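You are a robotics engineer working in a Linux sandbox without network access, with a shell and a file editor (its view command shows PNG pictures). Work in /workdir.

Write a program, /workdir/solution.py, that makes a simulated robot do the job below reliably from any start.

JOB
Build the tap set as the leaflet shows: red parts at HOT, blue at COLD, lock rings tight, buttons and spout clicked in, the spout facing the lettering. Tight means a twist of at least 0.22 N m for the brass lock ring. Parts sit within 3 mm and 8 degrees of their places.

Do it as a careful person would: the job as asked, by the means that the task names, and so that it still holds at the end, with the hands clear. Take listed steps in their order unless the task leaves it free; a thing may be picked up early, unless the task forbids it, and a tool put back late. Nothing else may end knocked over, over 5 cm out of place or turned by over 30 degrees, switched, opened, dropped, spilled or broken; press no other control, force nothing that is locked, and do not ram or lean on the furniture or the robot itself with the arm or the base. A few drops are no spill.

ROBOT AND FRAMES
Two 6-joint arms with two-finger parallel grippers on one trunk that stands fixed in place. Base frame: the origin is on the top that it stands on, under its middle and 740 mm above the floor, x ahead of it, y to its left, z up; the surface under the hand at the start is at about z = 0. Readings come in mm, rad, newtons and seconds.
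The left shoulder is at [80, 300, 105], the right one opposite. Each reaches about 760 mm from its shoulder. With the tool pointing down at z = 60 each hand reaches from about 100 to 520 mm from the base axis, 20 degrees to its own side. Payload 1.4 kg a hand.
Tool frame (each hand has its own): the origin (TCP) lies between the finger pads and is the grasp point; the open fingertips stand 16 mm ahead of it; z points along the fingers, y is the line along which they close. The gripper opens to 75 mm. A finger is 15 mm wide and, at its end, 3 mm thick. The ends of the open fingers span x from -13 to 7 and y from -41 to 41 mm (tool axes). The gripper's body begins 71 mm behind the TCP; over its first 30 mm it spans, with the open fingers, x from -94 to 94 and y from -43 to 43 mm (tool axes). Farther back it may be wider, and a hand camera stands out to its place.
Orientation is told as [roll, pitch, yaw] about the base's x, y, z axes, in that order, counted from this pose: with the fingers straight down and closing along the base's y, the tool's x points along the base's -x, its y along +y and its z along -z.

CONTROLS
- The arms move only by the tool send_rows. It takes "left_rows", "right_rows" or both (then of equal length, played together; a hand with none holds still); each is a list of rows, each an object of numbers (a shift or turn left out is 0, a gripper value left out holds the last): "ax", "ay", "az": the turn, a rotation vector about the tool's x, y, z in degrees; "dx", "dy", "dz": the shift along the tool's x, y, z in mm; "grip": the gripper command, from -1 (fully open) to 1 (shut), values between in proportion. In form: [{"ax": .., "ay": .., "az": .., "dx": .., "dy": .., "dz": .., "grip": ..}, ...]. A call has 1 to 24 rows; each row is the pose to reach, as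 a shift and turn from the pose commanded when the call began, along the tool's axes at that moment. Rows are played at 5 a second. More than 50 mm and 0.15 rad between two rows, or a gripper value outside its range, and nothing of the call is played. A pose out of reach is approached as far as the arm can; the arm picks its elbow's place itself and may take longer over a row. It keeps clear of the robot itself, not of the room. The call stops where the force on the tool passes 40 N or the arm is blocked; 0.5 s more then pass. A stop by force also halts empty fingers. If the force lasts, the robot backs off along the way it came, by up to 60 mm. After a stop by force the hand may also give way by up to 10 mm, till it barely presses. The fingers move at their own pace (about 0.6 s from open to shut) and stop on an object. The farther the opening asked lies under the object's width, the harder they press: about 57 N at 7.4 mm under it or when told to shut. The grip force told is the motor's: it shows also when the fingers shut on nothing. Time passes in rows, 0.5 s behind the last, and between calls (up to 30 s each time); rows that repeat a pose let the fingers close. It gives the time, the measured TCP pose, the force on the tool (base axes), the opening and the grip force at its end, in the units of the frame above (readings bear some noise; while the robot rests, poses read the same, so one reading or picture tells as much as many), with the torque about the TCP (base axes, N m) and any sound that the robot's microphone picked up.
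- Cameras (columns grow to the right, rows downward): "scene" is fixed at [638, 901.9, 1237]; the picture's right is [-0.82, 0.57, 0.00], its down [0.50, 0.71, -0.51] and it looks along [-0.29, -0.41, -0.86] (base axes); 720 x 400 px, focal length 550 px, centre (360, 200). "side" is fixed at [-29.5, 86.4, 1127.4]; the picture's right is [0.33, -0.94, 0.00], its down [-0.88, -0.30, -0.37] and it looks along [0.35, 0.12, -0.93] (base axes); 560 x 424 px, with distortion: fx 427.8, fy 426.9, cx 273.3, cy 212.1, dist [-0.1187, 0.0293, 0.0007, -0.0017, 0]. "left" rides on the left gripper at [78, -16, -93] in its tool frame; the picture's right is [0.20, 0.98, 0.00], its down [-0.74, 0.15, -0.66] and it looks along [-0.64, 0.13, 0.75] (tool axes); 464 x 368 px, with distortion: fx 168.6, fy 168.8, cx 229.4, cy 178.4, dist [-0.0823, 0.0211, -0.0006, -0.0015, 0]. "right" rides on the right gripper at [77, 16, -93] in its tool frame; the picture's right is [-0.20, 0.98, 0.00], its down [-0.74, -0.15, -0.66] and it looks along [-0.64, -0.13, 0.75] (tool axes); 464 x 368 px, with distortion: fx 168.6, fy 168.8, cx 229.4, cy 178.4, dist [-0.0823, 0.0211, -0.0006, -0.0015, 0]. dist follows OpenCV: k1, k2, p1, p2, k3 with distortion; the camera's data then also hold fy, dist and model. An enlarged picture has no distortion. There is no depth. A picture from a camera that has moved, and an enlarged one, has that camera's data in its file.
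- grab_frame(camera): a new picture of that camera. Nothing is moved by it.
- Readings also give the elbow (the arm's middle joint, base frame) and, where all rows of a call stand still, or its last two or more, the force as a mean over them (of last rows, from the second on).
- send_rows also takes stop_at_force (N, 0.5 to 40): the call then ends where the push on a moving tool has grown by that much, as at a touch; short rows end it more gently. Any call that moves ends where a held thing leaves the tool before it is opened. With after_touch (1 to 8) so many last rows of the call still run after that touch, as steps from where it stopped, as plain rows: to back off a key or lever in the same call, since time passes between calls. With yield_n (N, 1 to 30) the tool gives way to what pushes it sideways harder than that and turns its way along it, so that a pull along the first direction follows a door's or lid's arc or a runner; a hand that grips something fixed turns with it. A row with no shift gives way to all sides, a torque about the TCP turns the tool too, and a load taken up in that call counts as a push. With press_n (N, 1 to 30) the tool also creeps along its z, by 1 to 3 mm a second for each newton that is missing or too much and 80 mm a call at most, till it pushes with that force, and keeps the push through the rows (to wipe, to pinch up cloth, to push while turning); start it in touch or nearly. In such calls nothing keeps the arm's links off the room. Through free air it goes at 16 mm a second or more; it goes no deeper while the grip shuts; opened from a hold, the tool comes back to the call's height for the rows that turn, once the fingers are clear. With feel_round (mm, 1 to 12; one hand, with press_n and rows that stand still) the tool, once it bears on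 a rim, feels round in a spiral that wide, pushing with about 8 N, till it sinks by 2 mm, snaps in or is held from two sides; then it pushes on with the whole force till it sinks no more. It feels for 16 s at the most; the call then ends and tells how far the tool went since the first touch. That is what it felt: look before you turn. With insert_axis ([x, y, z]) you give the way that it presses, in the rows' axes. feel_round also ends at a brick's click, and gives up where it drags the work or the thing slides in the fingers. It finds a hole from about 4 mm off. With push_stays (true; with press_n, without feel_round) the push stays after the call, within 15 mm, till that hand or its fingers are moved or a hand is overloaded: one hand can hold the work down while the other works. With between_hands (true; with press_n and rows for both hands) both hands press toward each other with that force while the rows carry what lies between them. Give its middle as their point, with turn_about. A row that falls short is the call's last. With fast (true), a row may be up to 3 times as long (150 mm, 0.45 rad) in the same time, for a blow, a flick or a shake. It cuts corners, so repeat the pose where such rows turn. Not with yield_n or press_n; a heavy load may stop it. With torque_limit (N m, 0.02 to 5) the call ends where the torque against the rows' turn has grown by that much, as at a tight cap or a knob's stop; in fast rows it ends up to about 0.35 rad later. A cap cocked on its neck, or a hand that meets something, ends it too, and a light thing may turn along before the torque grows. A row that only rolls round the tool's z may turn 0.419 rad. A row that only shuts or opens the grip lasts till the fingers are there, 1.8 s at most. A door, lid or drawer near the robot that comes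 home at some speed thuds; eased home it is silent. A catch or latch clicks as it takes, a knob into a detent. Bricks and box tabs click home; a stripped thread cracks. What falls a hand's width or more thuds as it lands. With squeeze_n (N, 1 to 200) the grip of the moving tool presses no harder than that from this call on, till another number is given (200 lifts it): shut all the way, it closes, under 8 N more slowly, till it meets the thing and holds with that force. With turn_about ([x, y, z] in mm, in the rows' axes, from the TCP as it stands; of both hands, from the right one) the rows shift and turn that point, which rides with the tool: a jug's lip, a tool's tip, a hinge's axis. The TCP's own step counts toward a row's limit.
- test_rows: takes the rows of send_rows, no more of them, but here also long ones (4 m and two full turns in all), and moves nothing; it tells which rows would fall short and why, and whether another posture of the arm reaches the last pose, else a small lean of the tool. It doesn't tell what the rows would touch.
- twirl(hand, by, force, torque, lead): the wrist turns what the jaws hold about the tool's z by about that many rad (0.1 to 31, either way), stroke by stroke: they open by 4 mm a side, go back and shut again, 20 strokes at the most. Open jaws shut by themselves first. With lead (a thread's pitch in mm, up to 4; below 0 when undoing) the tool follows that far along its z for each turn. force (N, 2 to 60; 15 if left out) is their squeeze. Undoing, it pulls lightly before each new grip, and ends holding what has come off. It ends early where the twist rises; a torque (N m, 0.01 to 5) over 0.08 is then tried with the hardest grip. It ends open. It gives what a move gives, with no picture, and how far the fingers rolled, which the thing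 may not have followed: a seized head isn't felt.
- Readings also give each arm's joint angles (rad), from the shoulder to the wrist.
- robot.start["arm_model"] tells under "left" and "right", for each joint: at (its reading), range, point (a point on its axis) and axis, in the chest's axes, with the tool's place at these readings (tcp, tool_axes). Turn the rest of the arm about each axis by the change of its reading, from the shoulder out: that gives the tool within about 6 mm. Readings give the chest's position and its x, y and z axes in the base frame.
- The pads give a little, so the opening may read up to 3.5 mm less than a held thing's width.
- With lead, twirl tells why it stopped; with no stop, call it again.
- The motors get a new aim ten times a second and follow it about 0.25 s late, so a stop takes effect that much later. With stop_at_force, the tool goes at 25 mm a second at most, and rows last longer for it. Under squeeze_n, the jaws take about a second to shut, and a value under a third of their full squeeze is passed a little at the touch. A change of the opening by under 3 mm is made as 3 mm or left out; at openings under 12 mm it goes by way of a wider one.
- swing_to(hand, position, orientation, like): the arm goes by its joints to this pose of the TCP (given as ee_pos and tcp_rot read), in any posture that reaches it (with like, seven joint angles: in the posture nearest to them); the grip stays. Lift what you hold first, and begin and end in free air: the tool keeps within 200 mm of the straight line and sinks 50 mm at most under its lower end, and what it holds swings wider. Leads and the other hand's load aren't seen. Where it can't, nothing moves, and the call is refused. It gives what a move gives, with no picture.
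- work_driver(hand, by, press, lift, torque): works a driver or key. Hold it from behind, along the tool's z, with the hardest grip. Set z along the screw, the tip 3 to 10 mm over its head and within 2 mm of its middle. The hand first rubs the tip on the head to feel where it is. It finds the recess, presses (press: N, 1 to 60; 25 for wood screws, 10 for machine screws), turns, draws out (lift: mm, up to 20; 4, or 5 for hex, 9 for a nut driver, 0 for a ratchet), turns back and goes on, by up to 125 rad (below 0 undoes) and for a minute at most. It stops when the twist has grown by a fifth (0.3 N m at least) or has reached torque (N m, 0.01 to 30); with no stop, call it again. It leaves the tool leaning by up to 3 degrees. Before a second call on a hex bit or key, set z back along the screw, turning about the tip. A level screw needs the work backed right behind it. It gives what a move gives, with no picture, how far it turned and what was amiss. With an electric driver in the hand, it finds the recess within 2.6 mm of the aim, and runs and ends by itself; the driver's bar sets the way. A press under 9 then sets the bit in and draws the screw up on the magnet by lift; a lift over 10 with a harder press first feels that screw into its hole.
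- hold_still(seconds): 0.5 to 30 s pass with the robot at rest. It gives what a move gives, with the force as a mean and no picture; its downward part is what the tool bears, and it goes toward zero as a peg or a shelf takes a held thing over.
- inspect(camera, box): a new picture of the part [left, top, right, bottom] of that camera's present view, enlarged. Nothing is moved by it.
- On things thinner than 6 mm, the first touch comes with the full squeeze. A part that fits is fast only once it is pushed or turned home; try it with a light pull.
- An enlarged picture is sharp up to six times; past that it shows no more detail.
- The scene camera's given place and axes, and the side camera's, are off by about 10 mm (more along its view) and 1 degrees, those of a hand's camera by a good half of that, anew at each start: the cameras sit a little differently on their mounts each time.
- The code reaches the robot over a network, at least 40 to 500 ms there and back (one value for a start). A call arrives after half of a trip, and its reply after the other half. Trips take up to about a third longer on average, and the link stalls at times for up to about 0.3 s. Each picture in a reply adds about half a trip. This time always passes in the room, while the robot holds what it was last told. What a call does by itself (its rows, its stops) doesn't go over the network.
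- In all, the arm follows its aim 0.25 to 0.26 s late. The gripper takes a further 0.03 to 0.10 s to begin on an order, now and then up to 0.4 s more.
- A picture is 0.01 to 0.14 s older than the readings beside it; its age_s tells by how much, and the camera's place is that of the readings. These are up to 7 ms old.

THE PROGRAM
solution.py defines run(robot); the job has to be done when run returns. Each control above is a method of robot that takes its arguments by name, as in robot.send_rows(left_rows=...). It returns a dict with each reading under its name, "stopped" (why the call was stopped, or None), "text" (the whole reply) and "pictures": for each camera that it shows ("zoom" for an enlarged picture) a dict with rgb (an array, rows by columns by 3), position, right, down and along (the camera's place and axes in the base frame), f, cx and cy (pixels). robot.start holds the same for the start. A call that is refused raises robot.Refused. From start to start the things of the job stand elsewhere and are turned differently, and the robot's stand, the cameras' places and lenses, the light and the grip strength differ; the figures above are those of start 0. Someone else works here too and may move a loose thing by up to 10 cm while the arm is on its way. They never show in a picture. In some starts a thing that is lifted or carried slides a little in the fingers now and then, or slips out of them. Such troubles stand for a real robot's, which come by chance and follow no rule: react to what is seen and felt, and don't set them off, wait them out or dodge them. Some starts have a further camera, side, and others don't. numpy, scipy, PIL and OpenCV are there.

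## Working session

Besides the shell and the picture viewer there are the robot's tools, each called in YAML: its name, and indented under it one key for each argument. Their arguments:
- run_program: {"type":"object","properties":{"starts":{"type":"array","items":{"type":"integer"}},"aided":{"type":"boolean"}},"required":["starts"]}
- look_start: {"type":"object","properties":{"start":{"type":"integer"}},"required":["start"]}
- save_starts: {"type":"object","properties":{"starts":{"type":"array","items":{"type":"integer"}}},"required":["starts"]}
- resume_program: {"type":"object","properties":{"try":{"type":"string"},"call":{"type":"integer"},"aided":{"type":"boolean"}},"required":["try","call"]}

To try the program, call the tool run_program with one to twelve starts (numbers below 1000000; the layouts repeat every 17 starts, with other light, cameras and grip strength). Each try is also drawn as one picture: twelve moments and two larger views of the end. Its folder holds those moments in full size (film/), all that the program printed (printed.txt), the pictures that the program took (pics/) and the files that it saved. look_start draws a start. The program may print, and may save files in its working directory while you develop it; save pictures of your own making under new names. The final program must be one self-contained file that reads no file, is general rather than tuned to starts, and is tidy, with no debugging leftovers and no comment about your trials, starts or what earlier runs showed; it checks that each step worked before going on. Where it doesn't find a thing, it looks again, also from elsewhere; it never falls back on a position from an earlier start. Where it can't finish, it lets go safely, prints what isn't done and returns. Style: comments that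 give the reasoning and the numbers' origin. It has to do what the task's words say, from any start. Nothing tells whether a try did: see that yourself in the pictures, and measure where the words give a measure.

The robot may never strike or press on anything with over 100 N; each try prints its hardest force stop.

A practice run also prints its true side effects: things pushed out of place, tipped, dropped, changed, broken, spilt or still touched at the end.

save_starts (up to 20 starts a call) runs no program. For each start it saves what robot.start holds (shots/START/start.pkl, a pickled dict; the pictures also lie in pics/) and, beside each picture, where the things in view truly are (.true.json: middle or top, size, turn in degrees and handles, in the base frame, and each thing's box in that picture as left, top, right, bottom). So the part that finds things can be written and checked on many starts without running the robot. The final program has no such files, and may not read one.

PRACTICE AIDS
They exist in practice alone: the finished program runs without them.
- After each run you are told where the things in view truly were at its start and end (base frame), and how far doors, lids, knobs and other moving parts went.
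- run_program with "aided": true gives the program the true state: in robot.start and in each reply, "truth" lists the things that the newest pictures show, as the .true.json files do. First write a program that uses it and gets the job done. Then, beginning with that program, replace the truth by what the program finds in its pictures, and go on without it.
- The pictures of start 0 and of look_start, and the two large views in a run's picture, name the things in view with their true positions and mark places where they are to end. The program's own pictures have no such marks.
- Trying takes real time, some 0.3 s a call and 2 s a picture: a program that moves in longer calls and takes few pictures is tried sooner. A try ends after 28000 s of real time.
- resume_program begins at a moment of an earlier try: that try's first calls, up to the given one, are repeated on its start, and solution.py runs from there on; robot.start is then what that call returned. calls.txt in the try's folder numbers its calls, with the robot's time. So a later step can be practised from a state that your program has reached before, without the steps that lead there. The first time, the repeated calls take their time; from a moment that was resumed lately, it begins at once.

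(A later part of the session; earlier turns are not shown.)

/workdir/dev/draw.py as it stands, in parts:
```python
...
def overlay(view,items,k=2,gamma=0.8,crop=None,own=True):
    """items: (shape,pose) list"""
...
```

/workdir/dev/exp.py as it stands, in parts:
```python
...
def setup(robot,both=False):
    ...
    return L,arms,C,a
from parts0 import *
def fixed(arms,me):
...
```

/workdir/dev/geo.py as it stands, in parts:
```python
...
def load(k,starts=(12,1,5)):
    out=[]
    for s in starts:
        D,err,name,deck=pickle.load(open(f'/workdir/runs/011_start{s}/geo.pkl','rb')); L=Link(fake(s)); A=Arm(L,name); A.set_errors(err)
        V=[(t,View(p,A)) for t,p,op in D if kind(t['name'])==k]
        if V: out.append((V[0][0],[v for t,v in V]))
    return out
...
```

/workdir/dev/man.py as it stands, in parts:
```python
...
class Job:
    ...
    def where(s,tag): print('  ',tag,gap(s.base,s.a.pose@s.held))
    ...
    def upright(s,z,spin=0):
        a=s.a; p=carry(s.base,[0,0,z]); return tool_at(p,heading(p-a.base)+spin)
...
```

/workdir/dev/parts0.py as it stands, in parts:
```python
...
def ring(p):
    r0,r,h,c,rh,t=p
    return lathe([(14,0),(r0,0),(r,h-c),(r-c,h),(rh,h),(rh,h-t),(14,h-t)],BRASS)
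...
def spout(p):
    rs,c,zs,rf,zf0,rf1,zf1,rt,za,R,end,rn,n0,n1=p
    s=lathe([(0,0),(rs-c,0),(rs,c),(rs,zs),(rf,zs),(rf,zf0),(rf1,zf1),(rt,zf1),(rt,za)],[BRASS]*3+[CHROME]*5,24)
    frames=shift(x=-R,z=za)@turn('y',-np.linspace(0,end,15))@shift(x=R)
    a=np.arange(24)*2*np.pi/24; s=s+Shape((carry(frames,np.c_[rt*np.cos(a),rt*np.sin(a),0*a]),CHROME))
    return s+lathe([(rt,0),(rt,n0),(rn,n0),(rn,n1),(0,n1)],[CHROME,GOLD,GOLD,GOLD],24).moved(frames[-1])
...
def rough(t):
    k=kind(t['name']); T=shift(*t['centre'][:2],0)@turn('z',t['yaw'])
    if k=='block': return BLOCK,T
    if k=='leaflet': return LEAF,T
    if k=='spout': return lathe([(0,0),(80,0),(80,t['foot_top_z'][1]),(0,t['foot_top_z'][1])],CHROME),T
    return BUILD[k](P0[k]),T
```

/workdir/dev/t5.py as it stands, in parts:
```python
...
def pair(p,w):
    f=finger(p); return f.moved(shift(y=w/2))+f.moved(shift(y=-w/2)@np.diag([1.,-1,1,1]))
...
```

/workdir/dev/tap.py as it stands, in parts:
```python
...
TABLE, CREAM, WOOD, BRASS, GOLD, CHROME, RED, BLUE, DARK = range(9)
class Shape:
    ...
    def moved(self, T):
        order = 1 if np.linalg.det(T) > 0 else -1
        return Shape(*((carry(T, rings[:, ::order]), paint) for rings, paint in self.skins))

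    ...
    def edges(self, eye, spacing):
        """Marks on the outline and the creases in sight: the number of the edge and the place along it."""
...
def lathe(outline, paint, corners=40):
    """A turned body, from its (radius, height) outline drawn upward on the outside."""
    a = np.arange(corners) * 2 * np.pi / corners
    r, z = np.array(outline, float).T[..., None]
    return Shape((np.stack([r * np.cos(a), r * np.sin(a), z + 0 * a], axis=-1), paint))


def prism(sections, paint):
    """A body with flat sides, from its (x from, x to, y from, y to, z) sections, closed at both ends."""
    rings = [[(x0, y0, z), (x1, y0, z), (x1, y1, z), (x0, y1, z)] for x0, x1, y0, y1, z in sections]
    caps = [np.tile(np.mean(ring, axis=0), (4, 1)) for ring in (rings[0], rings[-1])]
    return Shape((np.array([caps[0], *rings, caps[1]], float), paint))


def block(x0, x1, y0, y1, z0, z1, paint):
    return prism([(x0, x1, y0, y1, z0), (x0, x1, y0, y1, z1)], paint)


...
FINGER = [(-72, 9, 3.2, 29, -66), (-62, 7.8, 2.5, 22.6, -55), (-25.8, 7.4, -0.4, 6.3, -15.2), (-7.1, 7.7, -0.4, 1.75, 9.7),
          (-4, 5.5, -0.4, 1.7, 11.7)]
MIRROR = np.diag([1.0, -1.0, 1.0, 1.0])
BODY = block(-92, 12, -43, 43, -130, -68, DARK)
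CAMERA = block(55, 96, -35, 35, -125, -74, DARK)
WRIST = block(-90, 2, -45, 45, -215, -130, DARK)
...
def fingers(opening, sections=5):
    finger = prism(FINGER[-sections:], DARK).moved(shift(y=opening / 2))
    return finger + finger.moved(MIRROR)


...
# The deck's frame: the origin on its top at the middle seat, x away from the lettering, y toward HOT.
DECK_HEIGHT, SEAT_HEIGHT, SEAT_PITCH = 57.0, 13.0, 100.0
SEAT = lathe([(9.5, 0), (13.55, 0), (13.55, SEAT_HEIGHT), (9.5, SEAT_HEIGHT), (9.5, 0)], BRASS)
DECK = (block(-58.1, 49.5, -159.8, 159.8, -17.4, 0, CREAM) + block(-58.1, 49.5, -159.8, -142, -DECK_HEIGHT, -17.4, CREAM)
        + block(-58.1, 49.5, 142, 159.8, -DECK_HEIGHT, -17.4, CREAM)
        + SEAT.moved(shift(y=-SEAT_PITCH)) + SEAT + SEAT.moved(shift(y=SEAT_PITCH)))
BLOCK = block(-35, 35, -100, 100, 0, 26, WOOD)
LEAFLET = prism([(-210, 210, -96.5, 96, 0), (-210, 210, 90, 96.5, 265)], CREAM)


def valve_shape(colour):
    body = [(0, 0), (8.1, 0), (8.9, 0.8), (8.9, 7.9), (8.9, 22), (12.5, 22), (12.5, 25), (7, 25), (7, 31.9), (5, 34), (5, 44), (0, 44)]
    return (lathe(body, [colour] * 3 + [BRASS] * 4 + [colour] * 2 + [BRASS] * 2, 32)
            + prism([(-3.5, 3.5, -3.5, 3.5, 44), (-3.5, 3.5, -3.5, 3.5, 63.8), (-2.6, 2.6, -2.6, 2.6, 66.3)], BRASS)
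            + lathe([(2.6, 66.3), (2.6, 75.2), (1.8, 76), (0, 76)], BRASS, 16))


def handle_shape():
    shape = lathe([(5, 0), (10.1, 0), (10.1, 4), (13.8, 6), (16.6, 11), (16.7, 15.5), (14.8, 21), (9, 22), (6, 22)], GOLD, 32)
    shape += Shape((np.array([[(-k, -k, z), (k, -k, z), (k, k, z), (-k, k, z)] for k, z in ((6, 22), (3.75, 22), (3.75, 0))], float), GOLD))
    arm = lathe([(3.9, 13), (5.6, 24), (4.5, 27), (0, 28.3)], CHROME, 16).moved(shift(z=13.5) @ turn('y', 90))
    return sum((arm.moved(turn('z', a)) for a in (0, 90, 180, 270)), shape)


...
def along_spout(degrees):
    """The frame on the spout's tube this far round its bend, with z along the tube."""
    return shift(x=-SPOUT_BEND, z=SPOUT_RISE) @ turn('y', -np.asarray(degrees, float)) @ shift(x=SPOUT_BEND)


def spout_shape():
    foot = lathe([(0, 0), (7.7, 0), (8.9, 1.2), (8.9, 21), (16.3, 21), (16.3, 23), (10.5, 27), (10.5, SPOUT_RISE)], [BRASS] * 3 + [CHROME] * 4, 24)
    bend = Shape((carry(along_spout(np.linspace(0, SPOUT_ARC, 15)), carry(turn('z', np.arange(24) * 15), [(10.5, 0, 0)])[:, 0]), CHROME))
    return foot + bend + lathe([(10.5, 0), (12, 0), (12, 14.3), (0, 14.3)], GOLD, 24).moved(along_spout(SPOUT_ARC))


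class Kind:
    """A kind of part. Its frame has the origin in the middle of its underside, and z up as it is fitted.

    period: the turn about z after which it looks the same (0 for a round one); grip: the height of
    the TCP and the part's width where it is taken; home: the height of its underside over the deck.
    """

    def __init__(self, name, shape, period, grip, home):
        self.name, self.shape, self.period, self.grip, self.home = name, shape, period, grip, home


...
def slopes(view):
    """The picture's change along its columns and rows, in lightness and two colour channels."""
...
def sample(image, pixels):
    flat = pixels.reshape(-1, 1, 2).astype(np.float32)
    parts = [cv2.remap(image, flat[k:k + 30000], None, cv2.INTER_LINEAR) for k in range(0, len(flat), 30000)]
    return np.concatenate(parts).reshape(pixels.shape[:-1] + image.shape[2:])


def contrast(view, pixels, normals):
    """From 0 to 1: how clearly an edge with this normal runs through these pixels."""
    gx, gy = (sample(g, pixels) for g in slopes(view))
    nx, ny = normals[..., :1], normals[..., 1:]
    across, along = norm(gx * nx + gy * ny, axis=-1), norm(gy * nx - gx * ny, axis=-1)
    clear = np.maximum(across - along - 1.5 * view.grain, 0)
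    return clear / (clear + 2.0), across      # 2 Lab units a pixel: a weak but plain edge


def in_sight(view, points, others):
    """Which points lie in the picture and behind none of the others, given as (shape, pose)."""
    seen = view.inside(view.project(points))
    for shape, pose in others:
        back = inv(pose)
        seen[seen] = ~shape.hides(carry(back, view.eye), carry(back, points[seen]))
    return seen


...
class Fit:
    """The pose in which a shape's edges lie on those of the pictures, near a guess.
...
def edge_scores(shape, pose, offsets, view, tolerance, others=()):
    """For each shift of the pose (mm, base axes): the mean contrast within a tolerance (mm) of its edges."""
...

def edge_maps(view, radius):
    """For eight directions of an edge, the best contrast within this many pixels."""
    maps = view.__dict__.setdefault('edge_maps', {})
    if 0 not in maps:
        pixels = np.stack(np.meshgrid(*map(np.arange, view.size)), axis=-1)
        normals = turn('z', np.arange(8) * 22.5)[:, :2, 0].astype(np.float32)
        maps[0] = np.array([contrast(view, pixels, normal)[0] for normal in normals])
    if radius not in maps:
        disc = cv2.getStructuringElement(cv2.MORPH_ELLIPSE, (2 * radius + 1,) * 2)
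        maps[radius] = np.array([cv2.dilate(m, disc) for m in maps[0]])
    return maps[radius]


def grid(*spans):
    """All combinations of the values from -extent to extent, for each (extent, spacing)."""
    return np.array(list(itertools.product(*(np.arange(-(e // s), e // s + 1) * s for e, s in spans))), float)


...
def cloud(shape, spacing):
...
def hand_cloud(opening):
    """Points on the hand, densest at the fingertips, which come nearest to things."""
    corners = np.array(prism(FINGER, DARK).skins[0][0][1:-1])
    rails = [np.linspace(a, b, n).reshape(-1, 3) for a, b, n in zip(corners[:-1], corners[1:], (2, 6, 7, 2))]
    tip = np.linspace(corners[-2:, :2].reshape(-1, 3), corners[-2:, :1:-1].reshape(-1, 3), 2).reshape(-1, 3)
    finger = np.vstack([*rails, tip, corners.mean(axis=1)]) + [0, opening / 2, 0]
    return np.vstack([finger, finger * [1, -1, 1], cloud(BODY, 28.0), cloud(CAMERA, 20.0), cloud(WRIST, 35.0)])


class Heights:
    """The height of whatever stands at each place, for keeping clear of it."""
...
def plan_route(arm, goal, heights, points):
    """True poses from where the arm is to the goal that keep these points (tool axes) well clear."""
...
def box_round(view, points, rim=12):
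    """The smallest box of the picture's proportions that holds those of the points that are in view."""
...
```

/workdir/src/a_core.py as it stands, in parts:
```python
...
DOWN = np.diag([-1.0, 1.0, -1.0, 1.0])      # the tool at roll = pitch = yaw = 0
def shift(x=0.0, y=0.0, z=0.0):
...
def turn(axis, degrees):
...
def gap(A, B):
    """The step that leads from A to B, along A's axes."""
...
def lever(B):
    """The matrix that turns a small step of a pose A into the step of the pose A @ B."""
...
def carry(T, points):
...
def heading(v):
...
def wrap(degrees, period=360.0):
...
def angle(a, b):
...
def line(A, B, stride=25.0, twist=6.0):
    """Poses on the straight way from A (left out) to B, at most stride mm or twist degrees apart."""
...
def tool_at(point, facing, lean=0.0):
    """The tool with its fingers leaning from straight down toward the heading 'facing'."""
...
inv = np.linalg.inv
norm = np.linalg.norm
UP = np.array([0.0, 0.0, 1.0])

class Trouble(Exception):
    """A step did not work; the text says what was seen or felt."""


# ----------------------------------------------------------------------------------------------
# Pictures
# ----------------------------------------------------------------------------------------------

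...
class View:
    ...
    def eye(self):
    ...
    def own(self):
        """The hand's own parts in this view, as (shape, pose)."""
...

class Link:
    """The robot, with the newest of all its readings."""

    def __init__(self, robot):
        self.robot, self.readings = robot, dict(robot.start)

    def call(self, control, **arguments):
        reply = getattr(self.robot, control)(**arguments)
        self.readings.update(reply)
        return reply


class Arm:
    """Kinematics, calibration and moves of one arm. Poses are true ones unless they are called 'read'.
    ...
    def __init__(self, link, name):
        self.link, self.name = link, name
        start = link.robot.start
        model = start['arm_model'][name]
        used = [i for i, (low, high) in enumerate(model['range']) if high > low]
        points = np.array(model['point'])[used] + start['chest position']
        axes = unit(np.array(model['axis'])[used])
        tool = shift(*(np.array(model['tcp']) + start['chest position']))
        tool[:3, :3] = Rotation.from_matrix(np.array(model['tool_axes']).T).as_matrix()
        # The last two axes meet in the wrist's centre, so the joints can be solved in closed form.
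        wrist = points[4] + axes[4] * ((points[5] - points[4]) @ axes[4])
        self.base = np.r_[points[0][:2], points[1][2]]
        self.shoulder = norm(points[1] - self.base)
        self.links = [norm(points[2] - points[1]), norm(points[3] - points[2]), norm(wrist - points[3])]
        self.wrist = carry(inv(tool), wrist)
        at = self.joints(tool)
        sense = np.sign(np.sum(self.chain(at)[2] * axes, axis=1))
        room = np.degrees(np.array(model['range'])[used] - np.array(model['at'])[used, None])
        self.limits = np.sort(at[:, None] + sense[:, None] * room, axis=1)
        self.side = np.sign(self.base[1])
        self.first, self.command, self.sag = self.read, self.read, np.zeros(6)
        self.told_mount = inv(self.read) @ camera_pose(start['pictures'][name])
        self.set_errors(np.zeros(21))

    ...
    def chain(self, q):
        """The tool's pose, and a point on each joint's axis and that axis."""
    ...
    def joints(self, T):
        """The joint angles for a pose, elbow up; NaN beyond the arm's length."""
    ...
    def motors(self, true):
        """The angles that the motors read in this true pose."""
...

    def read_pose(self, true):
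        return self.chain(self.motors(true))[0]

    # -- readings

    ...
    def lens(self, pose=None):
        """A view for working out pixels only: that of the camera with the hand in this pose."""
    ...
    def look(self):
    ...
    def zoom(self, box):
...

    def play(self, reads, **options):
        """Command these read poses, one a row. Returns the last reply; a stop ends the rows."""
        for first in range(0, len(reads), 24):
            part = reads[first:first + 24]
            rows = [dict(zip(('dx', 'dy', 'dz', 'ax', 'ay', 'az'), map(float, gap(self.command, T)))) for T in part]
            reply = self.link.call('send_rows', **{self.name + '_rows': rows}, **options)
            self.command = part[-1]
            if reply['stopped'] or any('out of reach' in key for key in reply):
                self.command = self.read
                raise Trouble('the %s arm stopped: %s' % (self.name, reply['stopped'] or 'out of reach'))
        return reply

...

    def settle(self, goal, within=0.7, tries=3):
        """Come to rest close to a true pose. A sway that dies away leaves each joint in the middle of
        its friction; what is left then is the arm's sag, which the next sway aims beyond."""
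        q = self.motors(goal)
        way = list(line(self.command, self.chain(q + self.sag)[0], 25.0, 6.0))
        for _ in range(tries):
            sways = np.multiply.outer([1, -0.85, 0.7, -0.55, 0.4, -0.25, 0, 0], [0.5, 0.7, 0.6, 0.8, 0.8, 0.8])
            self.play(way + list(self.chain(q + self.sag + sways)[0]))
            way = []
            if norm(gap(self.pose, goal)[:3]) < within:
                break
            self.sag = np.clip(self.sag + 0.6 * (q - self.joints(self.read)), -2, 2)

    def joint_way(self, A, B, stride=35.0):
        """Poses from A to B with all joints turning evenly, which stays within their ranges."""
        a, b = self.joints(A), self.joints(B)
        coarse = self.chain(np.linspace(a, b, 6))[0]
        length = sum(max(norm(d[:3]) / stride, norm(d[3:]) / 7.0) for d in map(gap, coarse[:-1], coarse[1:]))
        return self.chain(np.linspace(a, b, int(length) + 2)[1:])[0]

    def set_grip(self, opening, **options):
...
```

```bash
cd /workdir && python3 - <<'E'
s=open('src/a_core.py').read()
a=s.index('    def settle(self'); b=s.index('    def joint_way(self')
s=s[:a]+'''    def settle(self, goal, within=0.8, tries=3):
        """Come to rest close to a true pose, in free air. A sway that dies away leaves each joint in
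        the middle of its friction; what is left then is the arm's sag, which later aims allow for."""
        q = self.motors(goal)
        sways = np.multiply.outer([1, -0.85, 0.7, -0.55, 0.4, -0.25, 0, 0], 2.2 * FRICTION)
        for _ in range(tries):
            self.aim(q + self.sag + sways)
            self.sag = np.clip(self.sag + 0.6 * (q - self.joints(self.read)), -1.5, 1.5)
            if norm(gap(self.pose, goal)[:3]) < within:
                break

    def glide(self, poses, push=0.0, point=None, **options):
        """Follow true poses closely: each joint is aimed ahead by its friction. With a push (N, straight
        down through the point) each is also aimed as far beyond as that force will bend it back."""
        q = self.motors(np.asarray(poses))
        ahead = FRICTION * np.tanh(np.diff(q, axis=0, prepend=[self.joints(self.read)]) / 0.15)
        tool, points, axes = self.chain(q[-1])
        at = tool[:3, 3] if point is None else carry(inv(self.foot), point)
        bend = np.sum(np.cross(at - points, -UP) * axes, axis=-1) / 1000 / STIFFNESS
        aims = q + self.sag + ahead + np.multiply.outer(np.broadcast_to(push, len(q)), bend)
        return self.aim([*aims, aims[-1]], **options)

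    def reach(self, goal, within=0.9):
        """Go straight to a true pose near things, where there is no room to sway."""
        self.glide(line(self.pose, goal, 8.0, 4.0))
        for _ in range(3):
            if not within < norm(gap(self.pose, goal)[:3]) < 5:      # farther off, something is in the way
                break
            self.sag = np.clip(self.sag + 0.3 * (self.motors(goal) - self.joints(self.read)), -1.5, 1.5)
            self.glide([goal])

    def anchor(self):
        """Make the commanded pose known again after a stop, by commanding the pose that is read."""
        readings, read = self.link.readings, self.read
        try:
            self.link.call('swing_to', hand=self.name, position=readings[self.name + '_ee_pos'],
                           orientation=readings[self.name + '_tcp_rot'], like=readings[self.name + '_joint angles'])
        except self.link.robot.Refused:
            pass
        self.command = read

'''+s[b:]
a=s.index('    def play(self'); b=s.index('    def settle(self')
s=s[:a]+'''    def play(self, goals, rest=0, **options):
        """Command these read poses, in as many rows as they need, and rest some rows at the last."""
        reads = [self.command]
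        for T in goals:
            reads.extend(line(reads[-1], T, 45.0, 8.2))      # a row may be 50 mm and 8.6 degrees long
        reads += reads[-1:] * rest
        for first in range(1, len(reads), 24):
            part = reads[first:first + 24]
            rows = [dict(zip(('dx', 'dy', 'dz', 'ax', 'ay', 'az'), map(float, gap(self.command, T)))) for T in part]
            reply = self.link.call('send_rows', **{self.name + '_rows': rows}, **options)
            self.command = part[-1]
            if reply['stopped'] or any('out of reach' in key for key in reply):
                self.command = self.read
                raise Stopped('the %s arm stopped: %s' % (self.name, reply['stopped'] or 'out of reach'))

    def aim(self, angles, **options):
        limited = np.clip(angles, *(self.limits + [0.5, -0.5]).T)
        self.play(self.chain(limited)[0], **options)

    def follow(self, poses, rest=2):
        """Go through true poses, then let the soft joints come to rest for some rows."""
        self.aim(self.motors(np.asarray(poses)) + self.sag, rest=rest)

'''+s[b:]
s=s.replace('''class Trouble(Exception):
    """A step did not work; the text says what was seen or felt."""
''','''class Trouble(Exception):
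    """A step did not work; the text says what was seen or felt."""


class Stopped(Trouble):
    """The robot ended a move early."""
''')
s=s.replace('''class Link:
    """The robot, with the newest of all its readings."""

    def __init__(self, robot):
        self.robot, self.readings = robot, dict(robot.start)

    def call(self, control, **arguments):
        reply = getattr(self.robot, control)(**arguments)
        self.readings.update(reply)
''','''# Measured on the arms: how far each joint trails its aim (degrees), and its stiffness (N m a degree).
FRICTION = np.array([0.2, 0.33, 0.25, 0.28, 0.25, 0.25])
STIFFNESS = np.radians([80, 80, 80, 10, 10, 10])


class Link:
    """The robot, with the newest of all its readings and all sounds that it has heard."""

    def __init__(self, robot):
        self.robot, self.readings, self.sounds = robot, dict(robot.start), ''

    def call(self, control, **arguments):
        reply = getattr(self.robot, control)(**arguments)
        self.readings.update(reply)
        self.sounds += ' %s' % reply['heard'] if reply.get('heard') else ''
''')
s=s.replace('''self.read, self.read, np.zeros(6)
''','''self.read, self.read, np.zeros(6)
        self.load = self.held = None      # the thing in the fingers, and its pose in the tool's frame
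''')
s=s.replace('''        return self.chain(limited)''','''        return self.chain(limited)''')
s=s.replace('''    def read_pose(self, true):
        return self.chain(self.motors(true))[0]

''','')
s=s.replace('''        return self.chain(np.linspace(a, b, int(length) + 2)[1:])[0]''','''        return self.chain(np.linspace(a, b, int(length) + 2)[1:])[0]''')
open('src/a_core.py','w').write(s)

s=open('src/b_things.py').read()
s=s[:s.index('class Kind:')]
s=s.replace('= 57.0, 13.0, 100.0','= 56.3, 13.0, 100.0')
s=s.replace('BLOCK = block(-35, 35, -100, 100, 0, 26, WOOD)\nLEAFLET = prism([(-210, 210, -96.5, 96, 0), (-210, 210, 90, 96.5, 265)], CREAM)\n','')
s=s.replace("MIRROR =","TIP = 14.0      # the fingers touch a table this far ahead of the TCP, a little beyond what is seen of them\nMIRROR =")
s+='''def across(z, turns=36):
    """Pinches across a part's axis at this height: frames whose y is the line along which fingers close."""
    return shift(z=z) @ turn('z', np.arange(turns) * 360 / turns)


class Kind:
    """A kind of thing. Its frame has the origin in the middle of its underside, and z up as it is fitted.

    period: the turn about z after which it looks the same, 0 for a round one.
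    pinches: where it can be taken, as (frames, width, cost).
    rests: the ways in which it lies still on a table, as (turn about x, turn about y).
    over, home: its height above the deck while it is aimed, and once it is fitted.
    """

    def __init__(self, name, shape, period, pinches=(), rests=((0, 0),), over=0.0, home=0.0):
        self.name, self.shape, self.period, self.pinches, self.over, self.home = name, shape, period, pinches, over, home
        self.rests = [self.grounded(turn('x', x) @ turn('y', y) @ shift(*-shape.middle)) for x, y in rests]
        self.turns = turn('z', np.arange(0, 360, period if 0 < period < 360 else 10))

    def grounded(self, pose):
        """This pose, raised or lowered till the thing touches the table."""
        return shift(z=-carry(pose, self.shape.quads)[..., 2].min()) @ pose

    @functools.cached_property
    def grips(self):
        """The tool's poses (in the part's frame) that take it at a pinch and touch it nowhere else,
        with their widths and costs. The tips reach 2 to 11 mm past the pinch; a deep bite is safer."""
        pitch, bite = np.array(list(itertools.product(np.arange(-180, 180, 7.5), (2, 5, 8, 11)))).T
        points, found = cloud(self.shape, self.shape.radius / 12), []
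        heights, backs, outsides = np.array([(z, x, y) for x, _, _, y, z in FINGER]).T
        for frames, width, cost in self.pinches:
            for frame in frames:
                tools = frame @ turn('y', -pitch) @ DOWN @ shift(z=bite - TIP)
                x, y, z = np.moveaxis(carry(inv(tools), points), -1, 0)
                beside = (np.abs(y) > width / 2 + 1) & (np.abs(y) < opening_for(width) / 2 + np.interp(z, heights, outsides) + 2)
                fouled = beside & (z < TIP + 1) & (x < 10) & (x > np.interp(z, heights, backs) - 2) | (z < heights[0] + 6)
                free = ~fouled.any(axis=1)
                found.append((tools[free], np.full(free.sum(), width), cost + 2.5 * (11 - bite[free])))
        return tuple(map(np.concatenate, zip(*found)))


def opening_for(width):
    return min(round(width + 16), 75)


# The valve's top pin ends 68 mm above the deck, so parts that go over it are aimed from a little higher.
RED_VALVE, BLUE_VALVE = (Kind(name + ' valve', valve_shape(colour), 90, [(across(56, 4), 7, 0)], over=24, home=-8.3)
                         for name, colour in (('red', RED), ('blue', BLUE)))
RING = Kind('lock ring', lathe([(14, 0), (17.8, 0), (18, 15), (17, 16), (7.6, 16), (7.6, 13), (14, 13)], BRASS), 0,
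            [(across(9), 36, 0)], over=76, home=9.2)
BELL = Kind('bell cover', lathe([(20, 0), (27, 0), (27, 2.9), (22.4, 5.9), (22.5, 22), (20.8, 27.5), (18.7, 32.5), (13.6, 36.8),
                                 (5.5, 38), (5.5, 36)], CHROME), 0, [(across(17), 45, 0)], over=76)
HANDLE = Kind('cross handle', handle_shape(), 90, [(across(14.5, 4), 56.6, 0)], over=76, home=38)
RED_BUTTON, BLUE_BUTTON = (Kind(name + ' button', lathe([(0, 0), (8.5, 0), (8.5, 11), (7.2, 12.5), (0, 12.5)], colour, 32), 0,
                                [(across(8), 17, 0)], over=76, home=60) for name, colour in (('red', RED), ('blue', BLUE)))
COLLAR = Kind('collar', lathe([(14.05, 0), (27, 0), (27, 8.9), (18.9, 14), (14.05, 14), (14.05, 0)], GOLD), 0, [(across(6.5), 54, 0)], over=36)
SPOUT = Kind('spout', spout_shape(), 360,
             [(across(z, 24), 21, 0) for z in (55, 75)] + [(along_spout(a) @ across(0, 24), 21, a / 10) for a in range(15, 140, 20)],
             rests=((93, 0), (-93, 0)), over=26, home=-8)
BLOCK = Kind('block', block(-35, 35, -100, 100, 0, 26, WOOD), 180)
LEAFLET = Kind('leaflet', prism([(-210, 210, -96.5, 96, 0), (-210, 210, 90, 96.5, 265)], CREAM), 360)


class Thing:
    def __init__(self, kind, pose):
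        self.kind, self.shape, self.pose, self.fitted = kind, kind.shape, pose, False

    @property
    def middle(self):
        return carry(self.pose, self.shape.middle)
'''
open('src/b_things.py','w').write(s)

s=open('src/e_room.py').read()
s=s.replace('''    corners = np.array(prism(FINGER, DARK).skins[0][0][1:-1])
''','''    corners = prism([*FINGER[:-1], (*FINGER[-2][:4], TIP)], DARK).skins[0][0][1:-1]
''')
s=s.replace('''    return np.vstack([finger, finger * [1, -1, 1], cloud(BODY, 28.0), cloud(CAMERA, 20.0), cloud(WRIST, 35.0)])''',
'''    # The bulky parts count 4 mm larger than they are, since they are farther from what the camera measures.
    bulk = [shape.middle + (shape.high - shape.low + 8) / 2 * grid((1, 0.5), (1, 0.5), (1, 1)) for shape in (BODY, CAMERA, WRIST)]
    return np.vstack([finger, finger * [1, -1, 1], *bulk])''')
open('src/e_room.py','w').write(s)

s=open('src/c_fit.py').read()
s=s.replace('''def edge_maps(view, radius):''','''def best_fit(shape, guesses, offsets, view, slack, tolerance=0.8, others=(), tries=2):
    """The best of the fits that begin where the guesses, shifted by the offsets, meet the most edges."""
    found = []
    for guess in guesses:
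        scores = edge_scores(shape, guess, offsets, view, tolerance, [*others, *view.own()])
        found.append((scores.max(), shift(*offsets[scores.argmax()]) @ guess))
    reaches = tolerance * np.array([1.6, 1.0, 0.6]).clip(min=0.3 / tolerance)
    starts = sorted(found, key=lambda pair: -pair[0])[:tries]
    return max((Fit(shape, pose, [view], slack, (*reaches, 0.3, 0.2), others) for _, pose in starts), key=lambda fit: fit.quality)


def edge_maps(view, radius):''')
s=s.replace('''    reaches = tolerance * np.array([1.6, 1.0, 0.6]).clip(min=0.3 / tolerance)
''','''    reaches = tolerance * np.array([1.6, 1.0, 0.6])
''')
a=s.index('def contrast('); b=s.index('def in_sight(')
s=s[:a]+'''def contrast(view, pixels, normals):
    """From 0 to 1: how clearly an edge with this normal runs through these pixels (None: through each)."""
    gx, gy = (g if pixels is None else sample(g, pixels) for g in slopes(view))
    nx, ny = normals[..., :1], normals[..., 1:]
    across, along = (np.sqrt(np.einsum('...i,...i', g, g)) for g in (gx * nx + gy * ny, gy * nx - gx * ny))
    clear = np.maximum(across - along - 1.5 * view.grain, 0)
    return clear / (clear + 2.0), across      # 2 Lab units a pixel: a weak but plain edge


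'''+s[b:]
s=s.replace('''        pixels = np.stack(np.meshgrid(*map(np.arange, view.size)), axis=-1)
''','').replace("contrast(view, pixels, normal)[0] for normal","contrast(view, None, normal)[0] for normal")
open('src/c_fit.py','w').write(s)
E
cat > src/g_bench.py <<'E'
# ----------------------------------------------------------------------------------------------
# What is known of the table, and the choice of grips
# ----------------------------------------------------------------------------------------------

POLE = lathe([(0, 0), (55, 0), (55, 20), (35, 20), (35, 700), (0, 700)], DARK).moved(shift(x=10))
FOOT = block(-45, 45, -102, 102, 0, 20, DARK) + lathe([(0, 20), (45, 20), (45, 130), (0, 130)], DARK)
HOVER, LIFT = 45.0, 35.0      # mm: where a part is looked at before the grip, and how far it is raised after it


def parked(arm):
    return arm.around(0, 190, 260, 30)


def raised(arm, tools):
    """The poses after lifting: straight up, and also back where the arm is at full stretch."""
    up = shift(z=LIFT) @ tools
    return np.where((arm.room(up) > 3)[..., None, None], up, up @ shift(z=-30))


class Bench:
    def __init__(self, robot):
        self.link = Link(robot)
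        self.arms = [Arm(self.link, name) for name in ('left', 'right')]
        self.main = self.deck = None      # the arm nearer to the deck fits all parts; the other passes it the far ones
        self.things = []
        self.random = np.random.default_rng(0)

    def standing(self, without=None):
        """All that stands on the table, as (shape, pose)."""
        loads = [arm.load for arm in self.arms]
        found = [(POLE, np.eye(4))] + [(FOOT, shift(*arm.base[:2])) for arm in self.arms]
        found += [(thing.shape, thing.pose) for thing in self.things if thing is not without and thing not in loads]
        return found + [(DECK, self.deck)] * (self.deck is not None)

    def heights(self, arm, without=None):
        """What this arm has to keep clear of; that includes the other arm, parked."""
        other = self.arms[arm is self.arms[0]]
        return Heights(self.standing(without) + [(PARKED_ARM, shift(*other.base[:2]))])

    def pose_costs(self, arm, tools, openings, heights, backs=(0,)):
        """A cost for each pose of the tool, about in degrees of lean; infinite where it cannot be taken.
        Each must also be free when drawn back along the fingers by the given distances."""
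        costs = angle(tools[:, :3, 2], -UP)
        openings = np.broadcast_to(openings, len(tools))
        for back in backs:
            left = np.flatnonzero(np.isfinite(costs))
            if len(left):
                room = arm.room(tools[left] @ shift(z=-back))
                costs[left] += np.where(room > 3, np.maximum(15 - room, 0) / len(backs), np.inf)
        for back, opening in itertools.product(backs, np.unique(openings)):
            left = np.flatnonzero(np.isfinite(costs) & (openings == opening))
            for part in np.array_split(left, len(left) // 1000 + 1):
                points = carry(tools[part] @ shift(z=-back), hand_cloud(opening))
                lack = [np.max(heights.at(points, margin) - points[..., 2], axis=-1) for margin in (2, 6, 14)]
                costs[part] += np.where(lack[0] < -0.8, 3 * np.clip(lack[1] + 2.5, 0, 10) + np.clip(lack[2], 0, 10), np.inf)
        left = np.flatnonzero(np.isfinite(costs))
        if len(left):
            costs[left] += 0.15 * np.abs(arm.joints(tools[left])[:, 5])      # the wrist rolled no more than needed
        return costs

    def grip_costs(self, arm, thing):
        """The cost of each of a thing's grips, where the thing is now."""
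        grips, widths, costs = thing.kind.grips
        tools = thing.pose @ grips
        costs = np.where(tools[:, 2, 2] < -0.5, costs, np.inf)
        left = np.flatnonzero(np.isfinite(costs))
        openings = np.array([opening_for(width) for width in widths[left]])
        costs[left] += self.pose_costs(arm, tools[left], openings, self.heights(arm, thing), (0, HOVER / 2, HOVER))
        left = np.flatnonzero(np.isfinite(costs))
        if len(left):
            costs[left] += np.where(arm.room(raised(arm, tools[left])) > 3, 0, np.inf)
        return costs

    def seat_costs(self, kind, y, grips, opening, heights):
        """For each grip and each turn of the part on its seat, the cost of fitting it."""
        frames = self.deck @ shift(y=y) @ kind.turns
        tools = (frames @ grips[:, None]).reshape(-1, 4, 4)
        costs = self.pose_costs(self.main, shift(z=kind.home) @ tools, opening, heights, (0, 25))
        left = np.flatnonzero(np.isfinite(costs))
        if len(left):
            room = self.main.room(shift(z=kind.over) @ tools[left])
            costs[left] += np.where(room > 3, np.maximum(10 - room, 0), np.inf)
        return costs.reshape(len(grips), -1)

    def direct_grip(self, thing, y):
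        """The number of the best grip with which the main arm can both take a part and fit it, or None."""
        costs = self.grip_costs(self.main, thing)
        grips, widths, _ = thing.kind.grips
        order = np.argsort(costs)[:np.isfinite(costs).sum()]
        heights, best = self.heights(self.main, thing), (np.inf, None)
        for first in range(0, len(order), 40):
            chosen = order[first:first + 40]
            if costs[chosen[0]] > best[0] - 10:
                break
            totals = costs[chosen] + 0.7 * self.seat_costs(thing.kind, y, grips[chosen], opening_for(widths.max()), heights).min(axis=1)
            if totals.min() < best[0]:
                best = totals.min(), chosen[totals.argmin()]
        return best[1]

    def awkwardness(self, kind, poses):
        """How badly a part would lie for the main arm. Best is upright and 330 mm from its base; a part on
        its side should point its underside away, since the fingers lean that way to turn it upright."""
        away = carry(poses, kind.shape.middle[None])[:, 0, :2] - self.main.base[:2]
        tilt = angle(poses[:, :3, 2], UP)
        askew = np.abs(wrap(heading(-poses[:, :3, 2]) - heading(away))) * np.sin(np.radians(tilt))
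        return 3 * tilt + 0.4 * np.abs(norm(away, axis=-1) - 330) + 0.6 * askew

    def resting_place(self, arm, thing, grips, costs):
        """The best of many free places on the table at which the arm can set a part down with one of these
        grips: its cost, the number of the grip and the part's pose."""
        kind, count, heights = thing.kind, 12000, self.heights(arm, thing)
        middle = (self.main.base[1] if arm is self.main else 0.0) * 0.7
        places = shift(self.random.uniform(130, 480, count), self.random.uniform(-330, 330, count) + middle)
        poses = places @ turn('z', self.random.uniform(0, 360, count)) @ np.array(kind.rests)[self.random.integers(len(kind.rests), size=count)]
        chosen = self.random.integers(len(grips), size=count)
        outline = carry(poses, cloud(kind.shape, kind.shape.radius / 3))
        free = np.flatnonzero((heights.at(outline, 24).max(axis=-1) == 0) & ((poses @ grips[chosen])[:, 2, 2] < -0.5))
        if not len(free):
            return np.inf, None, None
        poses, chosen, outline = poses[free], chosen[free], outline[free]
        opening = opening_for(kind.grips[1].max())
        totals = costs[chosen] + self.pose_costs(arm, poses @ grips[chosen], opening, heights, (0, HOVER)) + self.awkwardness(kind, poses)
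        totals += np.where(arm.room(shift(z=LIFT) @ poses @ grips[chosen]) > 3, 0, np.inf)
        totals += 0.6 * np.minimum(heights.at(outline, 60).max(axis=-1), 60)      # room for the next grip
        return totals.min(), chosen[totals.argmin()], poses[totals.argmin()]

    def better_place(self, thing):
        """A move that leaves a part lying better for the main arm: the arm, the grip's number and the pose."""
        best = (np.inf,)
        for arm in self.arms:
            costs = self.grip_costs(arm, thing)
            order = np.argsort(costs)[:min(np.isfinite(costs).sum(), 400)]
            if len(order):
                cost, number, pose = self.resting_place(arm, thing, thing.kind.grips[0][order], costs[order])
                if cost < best[0]:
                    best = cost, arm, order[number], pose
        if not np.isfinite(best[0]):
            raise Trouble('neither hand can take the %s where it lies' % thing.kind.name)
        return best[1:]
E
sed -i 's/^HOVER, LIFT = /PARKED_ARM = block(-130, 270, -60, 60, 0, 480, DARK)\nHOVER, LIFT = /' src/g_bench.py
cat > src/i_work.py <<'E'
# ----------------------------------------------------------------------------------------------
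# The work
# ----------------------------------------------------------------------------------------------

GOOD_FIT = 0.42      # the share of a shape's edges that a right fit finds is 0.5 to 0.8, a wrong one under 0.35
FULL_GRIP = 200


def zoom_on(arm, shape, pose, margin):
    corners = shape.middle + grid((1, 1), (1, 1), (1, 1)) * ((shape.high - shape.low) / 2 + margin)
    return arm.zoom(box_round(arm.lens(), carry(pose, corners), 2))


class Fitter(Finder):

    # -- taking and setting down

    def pinpoint(self, arm, thing, span=14, tilt=1.0):
        """A thing's pose as this arm's camera sees it from close by. Moves are aimed at this pose, so the
        calibration's remaining errors drop out."""
        view = zoom_on(arm, thing.shape, thing.pose, span)
        about = shift(*thing.middle)
        yaws = {0: [0], 90: np.arange(-40, 45, 10)}.get(thing.kind.period, [-8, -4, 0, 4, 8])
        guesses = about @ turn('z', yaws) @ inv(about) @ thing.pose
        fit = best_fit(thing.shape, guesses, grid((span, 1), (span, 1), (0, 1)), view, [3, 3, 3, tilt, tilt, 5], others=self.around(thing))
        self.note('seen', thing, view, fit)
        if fit.quality < GOOD_FIT:
            raise Trouble('the %s is not where it was' % thing.kind.name)
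        return fit.pose

    def around(self, thing):
        return [(shape, pose) for shape, pose in self.standing(thing) if norm(carry(pose, shape.middle) - thing.middle) < shape.radius + 120]

    def look_in_hand(self, arm):
        """Measure how the part sits in the fingers: it may have slid along the pads or turned between them."""
        thing = arm.load
        if arm.opening < thing.kind.grips[1].min() - 4:
            raise Trouble('the %s is not in the fingers' % thing.kind.name)
        view = zoom_on(arm, thing.shape, arm.pose @ arm.held, 8)
        pinch = shift(z=TIP / 2)
        to_part = lever(inv(pinch) @ arm.held)
        slack = inv(to_part @ np.diag([3, 0.7, 3, 1.5, 5, 3]) ** 2 @ to_part.T)
        for pitches, span in (([0], 3), (np.arange(-30, 31, 5), 12)):
            guesses = view.hand @ pinch @ turn('y', pitches) @ inv(pinch) @ arm.held
            fit = best_fit(thing.shape, guesses, grid((span, 1), (0, 1), (span, 1)) @ view.hand[:3, :3].T, view, slack)
            if fit.quality > GOOD_FIT + 0.08:
                break
        self.note('held', thing, view, fit)
        if fit.quality < GOOD_FIT:
            raise Trouble('the %s is not seen in the fingers' % thing.kind.name)
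        arm.held = inv(view.hand) @ fit.pose

    def close_on(self, arm, thing, seen, number):
        """From close by, go to a grip on a thing at the pose where it was seen, and shut the fingers."""
        grip, width = (values[number] for values in thing.kind.grips[:2])
        goal = seen @ grip
        arm.settle(goal @ shift(z=-HOVER + 10), 1.5, 2)
        arm.reach(goal)
        if norm(gap(goal, arm.pose)[:3]) > 4:
            raise Trouble('the fingers met something on their way to the %s' % thing.kind.name)
        arm.held = inv(arm.pose) @ seen
        arm.held[1, 3] = inv(grip)[1, 3]      # the fingers draw it to their middle
        arm.set_grip(0, squeeze_n=FULL_GRIP)
        if not width - 4 < arm.opening < width + 2.5:      # the pads give by up to 3.5 mm
            raise Trouble('the fingers shut to %.0f mm on the %s' % (arm.opening, thing.kind.name))
        arm.load = thing

    def go_over(self, arm, thing, number):
        """Bring the open fingers to a grip's doorstep, and look."""
        grip, width = (values[number] for values in thing.kind.grips[:2])
        arm.set_grip(opening_for(width))
        self.travel(arm, thing.pose @ grip @ shift(z=-HOVER))
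        self.doubted = thing
        return self.pinpoint(arm, thing, tilt=1.0 if thing.kind is not SPOUT else 3.0)

    def take(self, arm, thing, number):
        """Take a part and lift it. False if it turns out to lie so differently that the grip needs thinking over."""
        seen = self.go_over(arm, thing, number)
        change = gap(thing.pose, seen)
        self.update(thing, seen)
        if norm(change[:3]) > 9 or norm(change[3:]) > 7:
            return False
        self.close_on(arm, thing, seen, number)
        arm.glide(line(arm.pose, raised(arm, arm.pose), 7.0))
        self.look_in_hand(arm)
        return True

    def let_go(self, arm, back=25.0):
        """Open the fingers with no strain left in the arm, and draw them back."""
        thing = arm.load
        arm.glide([arm.pose])
        thing.pose, arm.load = arm.pose @ arm.held, None
        arm.set_grip(opening_for(arm.opening))
        arm.glide(line(arm.pose, arm.pose @ shift(z=-back), 9.0))

    def set_down(self, arm, pose):
        """Set the part in the fingers on the table. The table is felt for, since its height is known to 4 mm only."""
        thing = arm.load
        self.travel(arm, shift(z=LIFT) @ pose @ inv(arm.held))
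        self.look_in_hand(arm)
        arm.reach(shift(z=8) @ pose @ inv(arm.held), 2.0)
        self.lower(arm, pose, -8.0, 3.0)
        self.let_go(arm, HOVER)
        thing.pose = thing.kind.grounded(thing.pose)

    def lower(self, arm, frame, bottom, stride=6.0):
        """Lower the part in the fingers over the frame, a stride at a time, which presses with some 4 N at
        most. Returns its height over the frame when it has reached the bottom or stopped sinking."""
        height = self.height_in(arm, frame)
        while height > bottom + 0.7:
            before = height
            arm.glide(shift(z=np.linspace(height, max(height - stride, bottom), 3)[1:]) @ frame @ inv(arm.held), push=[0, 1.5])
            height = self.height_in(arm, frame)
            if before - height < 0.8:
                break
        return height

    @staticmethod
    def height_in(arm, frame):
        return (arm.pose @ arm.held)[2, 3] - frame[2, 3]

    def fetch(self, kind, y):
        """Get a part of this kind into the main hand with a grip that can fit it. A part that lies too far,
        on its side or hemmed in is first moved, by either hand, to where it lies better."""
        for _ in range(8):
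            thing = self.loose(kind)
            number = self.direct_grip(thing, y)
            if number is not None:
                if self.take(self.main, thing, number):
                    return
            else:
                arm, number, pose = self.better_place(thing)
                if self.take(arm, thing, number):
                    self.set_down(arm, pose)
        raise Trouble('no grip on the %s lets it be fitted' % kind.name)

    # -- fitting

    def look_at_seat(self, y):
        """A seat's frame as the main arm's camera sees it, from the deck and what is fitted there."""
        arm, seat = self.main, self.deck @ shift(y=y)
        shape = sum((thing.shape.moved(inv(seat) @ thing.pose) for thing in self.things if thing.fitted and abs(gap(seat, thing.pose)[1]) < 50),
                    DECK.moved(shift(y=-y)))
        view = arm.zoom(box_round(arm.lens(), carry(seat, [*grid((58, 58), (45, 45), (0, 1)), (0, 0, 68)]), 2))
        others = [(arm.load.shape, arm.pose @ arm.held)] if arm.load else []
        others += [(thing.shape, thing.pose) for thing in self.things if thing.fitted and abs(gap(seat, thing.pose)[1]) > 50]
        fit = Fit(shape, seat, [view], [2, 2, 1.5, 0.4, 0.4, 0.4], (2.5, 1.5, 0.8, 0.4, 0.2), others)
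        self.note('seat', Thing(Kind('seat', shape, 0), seat), view, fit)
        if fit.quality < GOOD_FIT:
            raise Trouble('the seat is not seen clearly')
        return fit.pose

    def insert(self, y, deep_enough):
        """Bring the part in the main hand onto its seat, till it is this high over the deck or lower.
        Returns the frame of the seat, turned as the part is."""
        arm, kind = self.main, self.main.load.kind
        for attempt in range(4):
            costs = self.seat_costs(kind, y, inv(arm.held)[None], opening_for(arm.opening), self.heights(arm))[0]
            if not np.isfinite(costs.min()):
                raise Trouble('the %s sits too badly in the fingers to be fitted' % kind.name)
            turned = kind.turns[costs.argmin()]
            over = self.deck @ shift(y=y, z=kind.over) @ turned @ inv(arm.held)
            if norm(gap(arm.pose, over)[:3]) > 15:
                self.travel(arm, over)
            arm.settle(over, 1.5, 2)
            self.look_in_hand(arm)
            frame = self.look_at_seat(y) @ turned
            arm.reach(shift(z=kind.over - 4) @ frame @ inv(arm.held), 0.6)
            for radius in (1.5, 2.5, 3.5, None):
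                height = self.lower(arm, frame, kind.home - 2)
                self.log('low', gap(frame, arm.pose @ arm.held))
                if height < deep_enough:
                    return frame
                if radius:
                    self.wiggle(frame, height, radius)
            arm.glide(line(arm.pose, shift(z=kind.over - height) @ arm.pose, 7.0))
        raise Trouble('the %s does not go onto its seat' % kind.name)

    def wiggle(self, frame, height, radius):
        """Rub the part round on what it has caught on, with a light push, so that a chamfer leads it in."""
        arm, k = self.main, np.arange(1, 21)
        swell = np.minimum(np.minimum(k, 20 - k) / 4, 1)
        rounds = shift(radius * swell * np.cos(k * np.pi / 4), radius * swell * np.sin(k * np.pi / 4), height - 1)
        twists = turn('z', (arm.load.kind is HANDLE) * 2.5 * radius * swell * np.sin(k * np.pi / 3))
        arm.glide(frame @ rounds @ twists @ inv(arm.held), push=3.0)

    def press(self, frame, forces):
        """Push the part in the fingers straight down its seat, harder and harder, till it clicks."""
        arm = self.main
        tool = arm.pose
        for force in forces:
            if 'snap' in self.link.sounds:
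                break
            arm.glide([tool] * 2, push=[force - 2, force], point=frame[:3, 3])
            self.log('press', force, self.link.readings[arm.name + '_ft_force'], gap(frame, arm.pose @ arm.held))
        if 'snap' not in self.link.sounds:
            raise Trouble('the %s does not click in' % arm.load.kind.name)

    def confirm(self, thing, y, home):
        """Check that a part that has been let go sits at its place, within 2 mm and 5 degrees."""
        seen = self.pinpoint(self.main, thing, 4)
        thing.pose = seen
        frames = shift(z=home) @ self.look_at_seat(y) @ (thing.kind.turns if thing.kind is not SPOUT else np.eye(4)[None])
        errors = gap(frames, seen)
        best = norm(errors[:, 3:], axis=1).argmin()
        self.log('confirm', errors[best])
        if norm(errors[best, :2]) > 2.8 or abs(errors[best, 2]) > 2.5 or norm(errors[best, 3:5 + bool(thing.kind.period)]) > 6:
            raise Trouble('the %s does not sit at its place' % thing.kind.name)
        thing.pose, thing.fitted = self.deck @ shift(y=y, z=home) @ thing.kind.turns[best], True

    def fit_plain(self, kind, y):
        self.fetch(kind, y)
        thing = self.main.load
        self.insert(y, kind.home + 3)
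        self.let_go(self.main)
        self.confirm(thing, y, kind.home)

    def fit_button(self, kind, y):
        self.fetch(kind, y)
        thing, self.link.sounds = self.main.load, ''
        self.press(self.insert(y, kind.home + 4.5), (6, 10, 14, 19, 25))
        self.let_go(self.main)
        self.confirm(thing, y, kind.home)

    def fit_ring(self, kind, y):
        self.fetch(kind, y)
        thing = self.main.load
        frame = self.insert(y, kind.home + 3)
        self.let_go(self.main, 4.0)
        self.tighten(thing, frame)
        self.main.reach(self.main.pose @ shift(z=-25), 2.0)
        self.confirm(thing, y, RING_TIGHT)

    def tighten(self, ring, seat):
        """Screw a ring down in strokes about its own axis, then draw it tight by the wrist's torque."""
        arm = self.main
        facings = heading(seat[:3, 3] - arm.base) + np.arange(64, -65, -8)      # clockwise from above
        tools = tool_at(np.tile(carry(seat, [0, 0, RING.home + 2 + TIP]), (len(facings), 1)), facings)
        free = np.isfinite(self.pose_costs(arm, tools, 50, self.heights(arm, ring)))
        stroke = max(np.split(np.arange(len(tools)), np.flatnonzero(np.diff(free)) + 1), key=lambda run: free[run].sum())
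        if free[stroke].sum() < 4:
            raise Trouble('there is no room to turn the lock ring')
        tools, turned = tools[stroke], 0.0
        arm.set_grip(50)
        for _ in range(int(6 * 360 / (8 * len(tools) - 8))):      # the thread has a little over three turns
            sunk = shift(z=-min(turned / 360 * 1.5, RING.home - RING_TIGHT))      # its pitch is 1.5 mm
            about = shift(*seat[:3, 3])
            back = wrap(heading(-tools[0, :3, 0]) - heading(-arm.pose[:3, 0]))
            arm.follow(about @ turn('z', np.linspace(-back, 0, int(abs(back) / 8) + 2)[1:]) @ inv(about) @ sunk @ tools[0], 0)
            arm.reach(sunk @ tools[0], 1.5)
            arm.set_grip(0, squeeze_n=22)      # with this squeeze the pads slip before the thread is strained
            try:
                arm.glide(sunk @ tools[1:], push=2.0, torque_limit=0.2)
                turned += 8 * len(tools) - 8
                self.log('stroke', turned, self.link.readings[arm.name + '_torque'], arm.opening)
            except Stopped:
                self.log('stroke stopped', turned, self.link.readings[arm.name + '_torque'])
                arm.set_grip(50)
                arm.reach(sunk @ tools[len(tools) // 3], 1.0)
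                if self.draw_tight(sunk @ tools[len(tools) // 3]):
                    ring.pose = seat @ shift(z=RING_TIGHT)
                    return
            arm.set_grip(50)
        raise Trouble('the lock ring does not get tight')

    def draw_tight(self, tool):
        """With the full grip, turn on by small steps till the twist is twice what is asked for, which leaves
        room for the wrist's friction of up to 0.1 N m in the reading."""
        arm, tight = self.main, False
        arm.set_grip(0, squeeze_n=FULL_GRIP)
        for degrees in np.arange(2, 31, 2):
            arm.glide([tool @ turn('z', degrees)])
            twist = self.link.readings[arm.name + '_torque'][2]
            self.log('tight', degrees, twist)
            tight = twist > 2 * TIGHT
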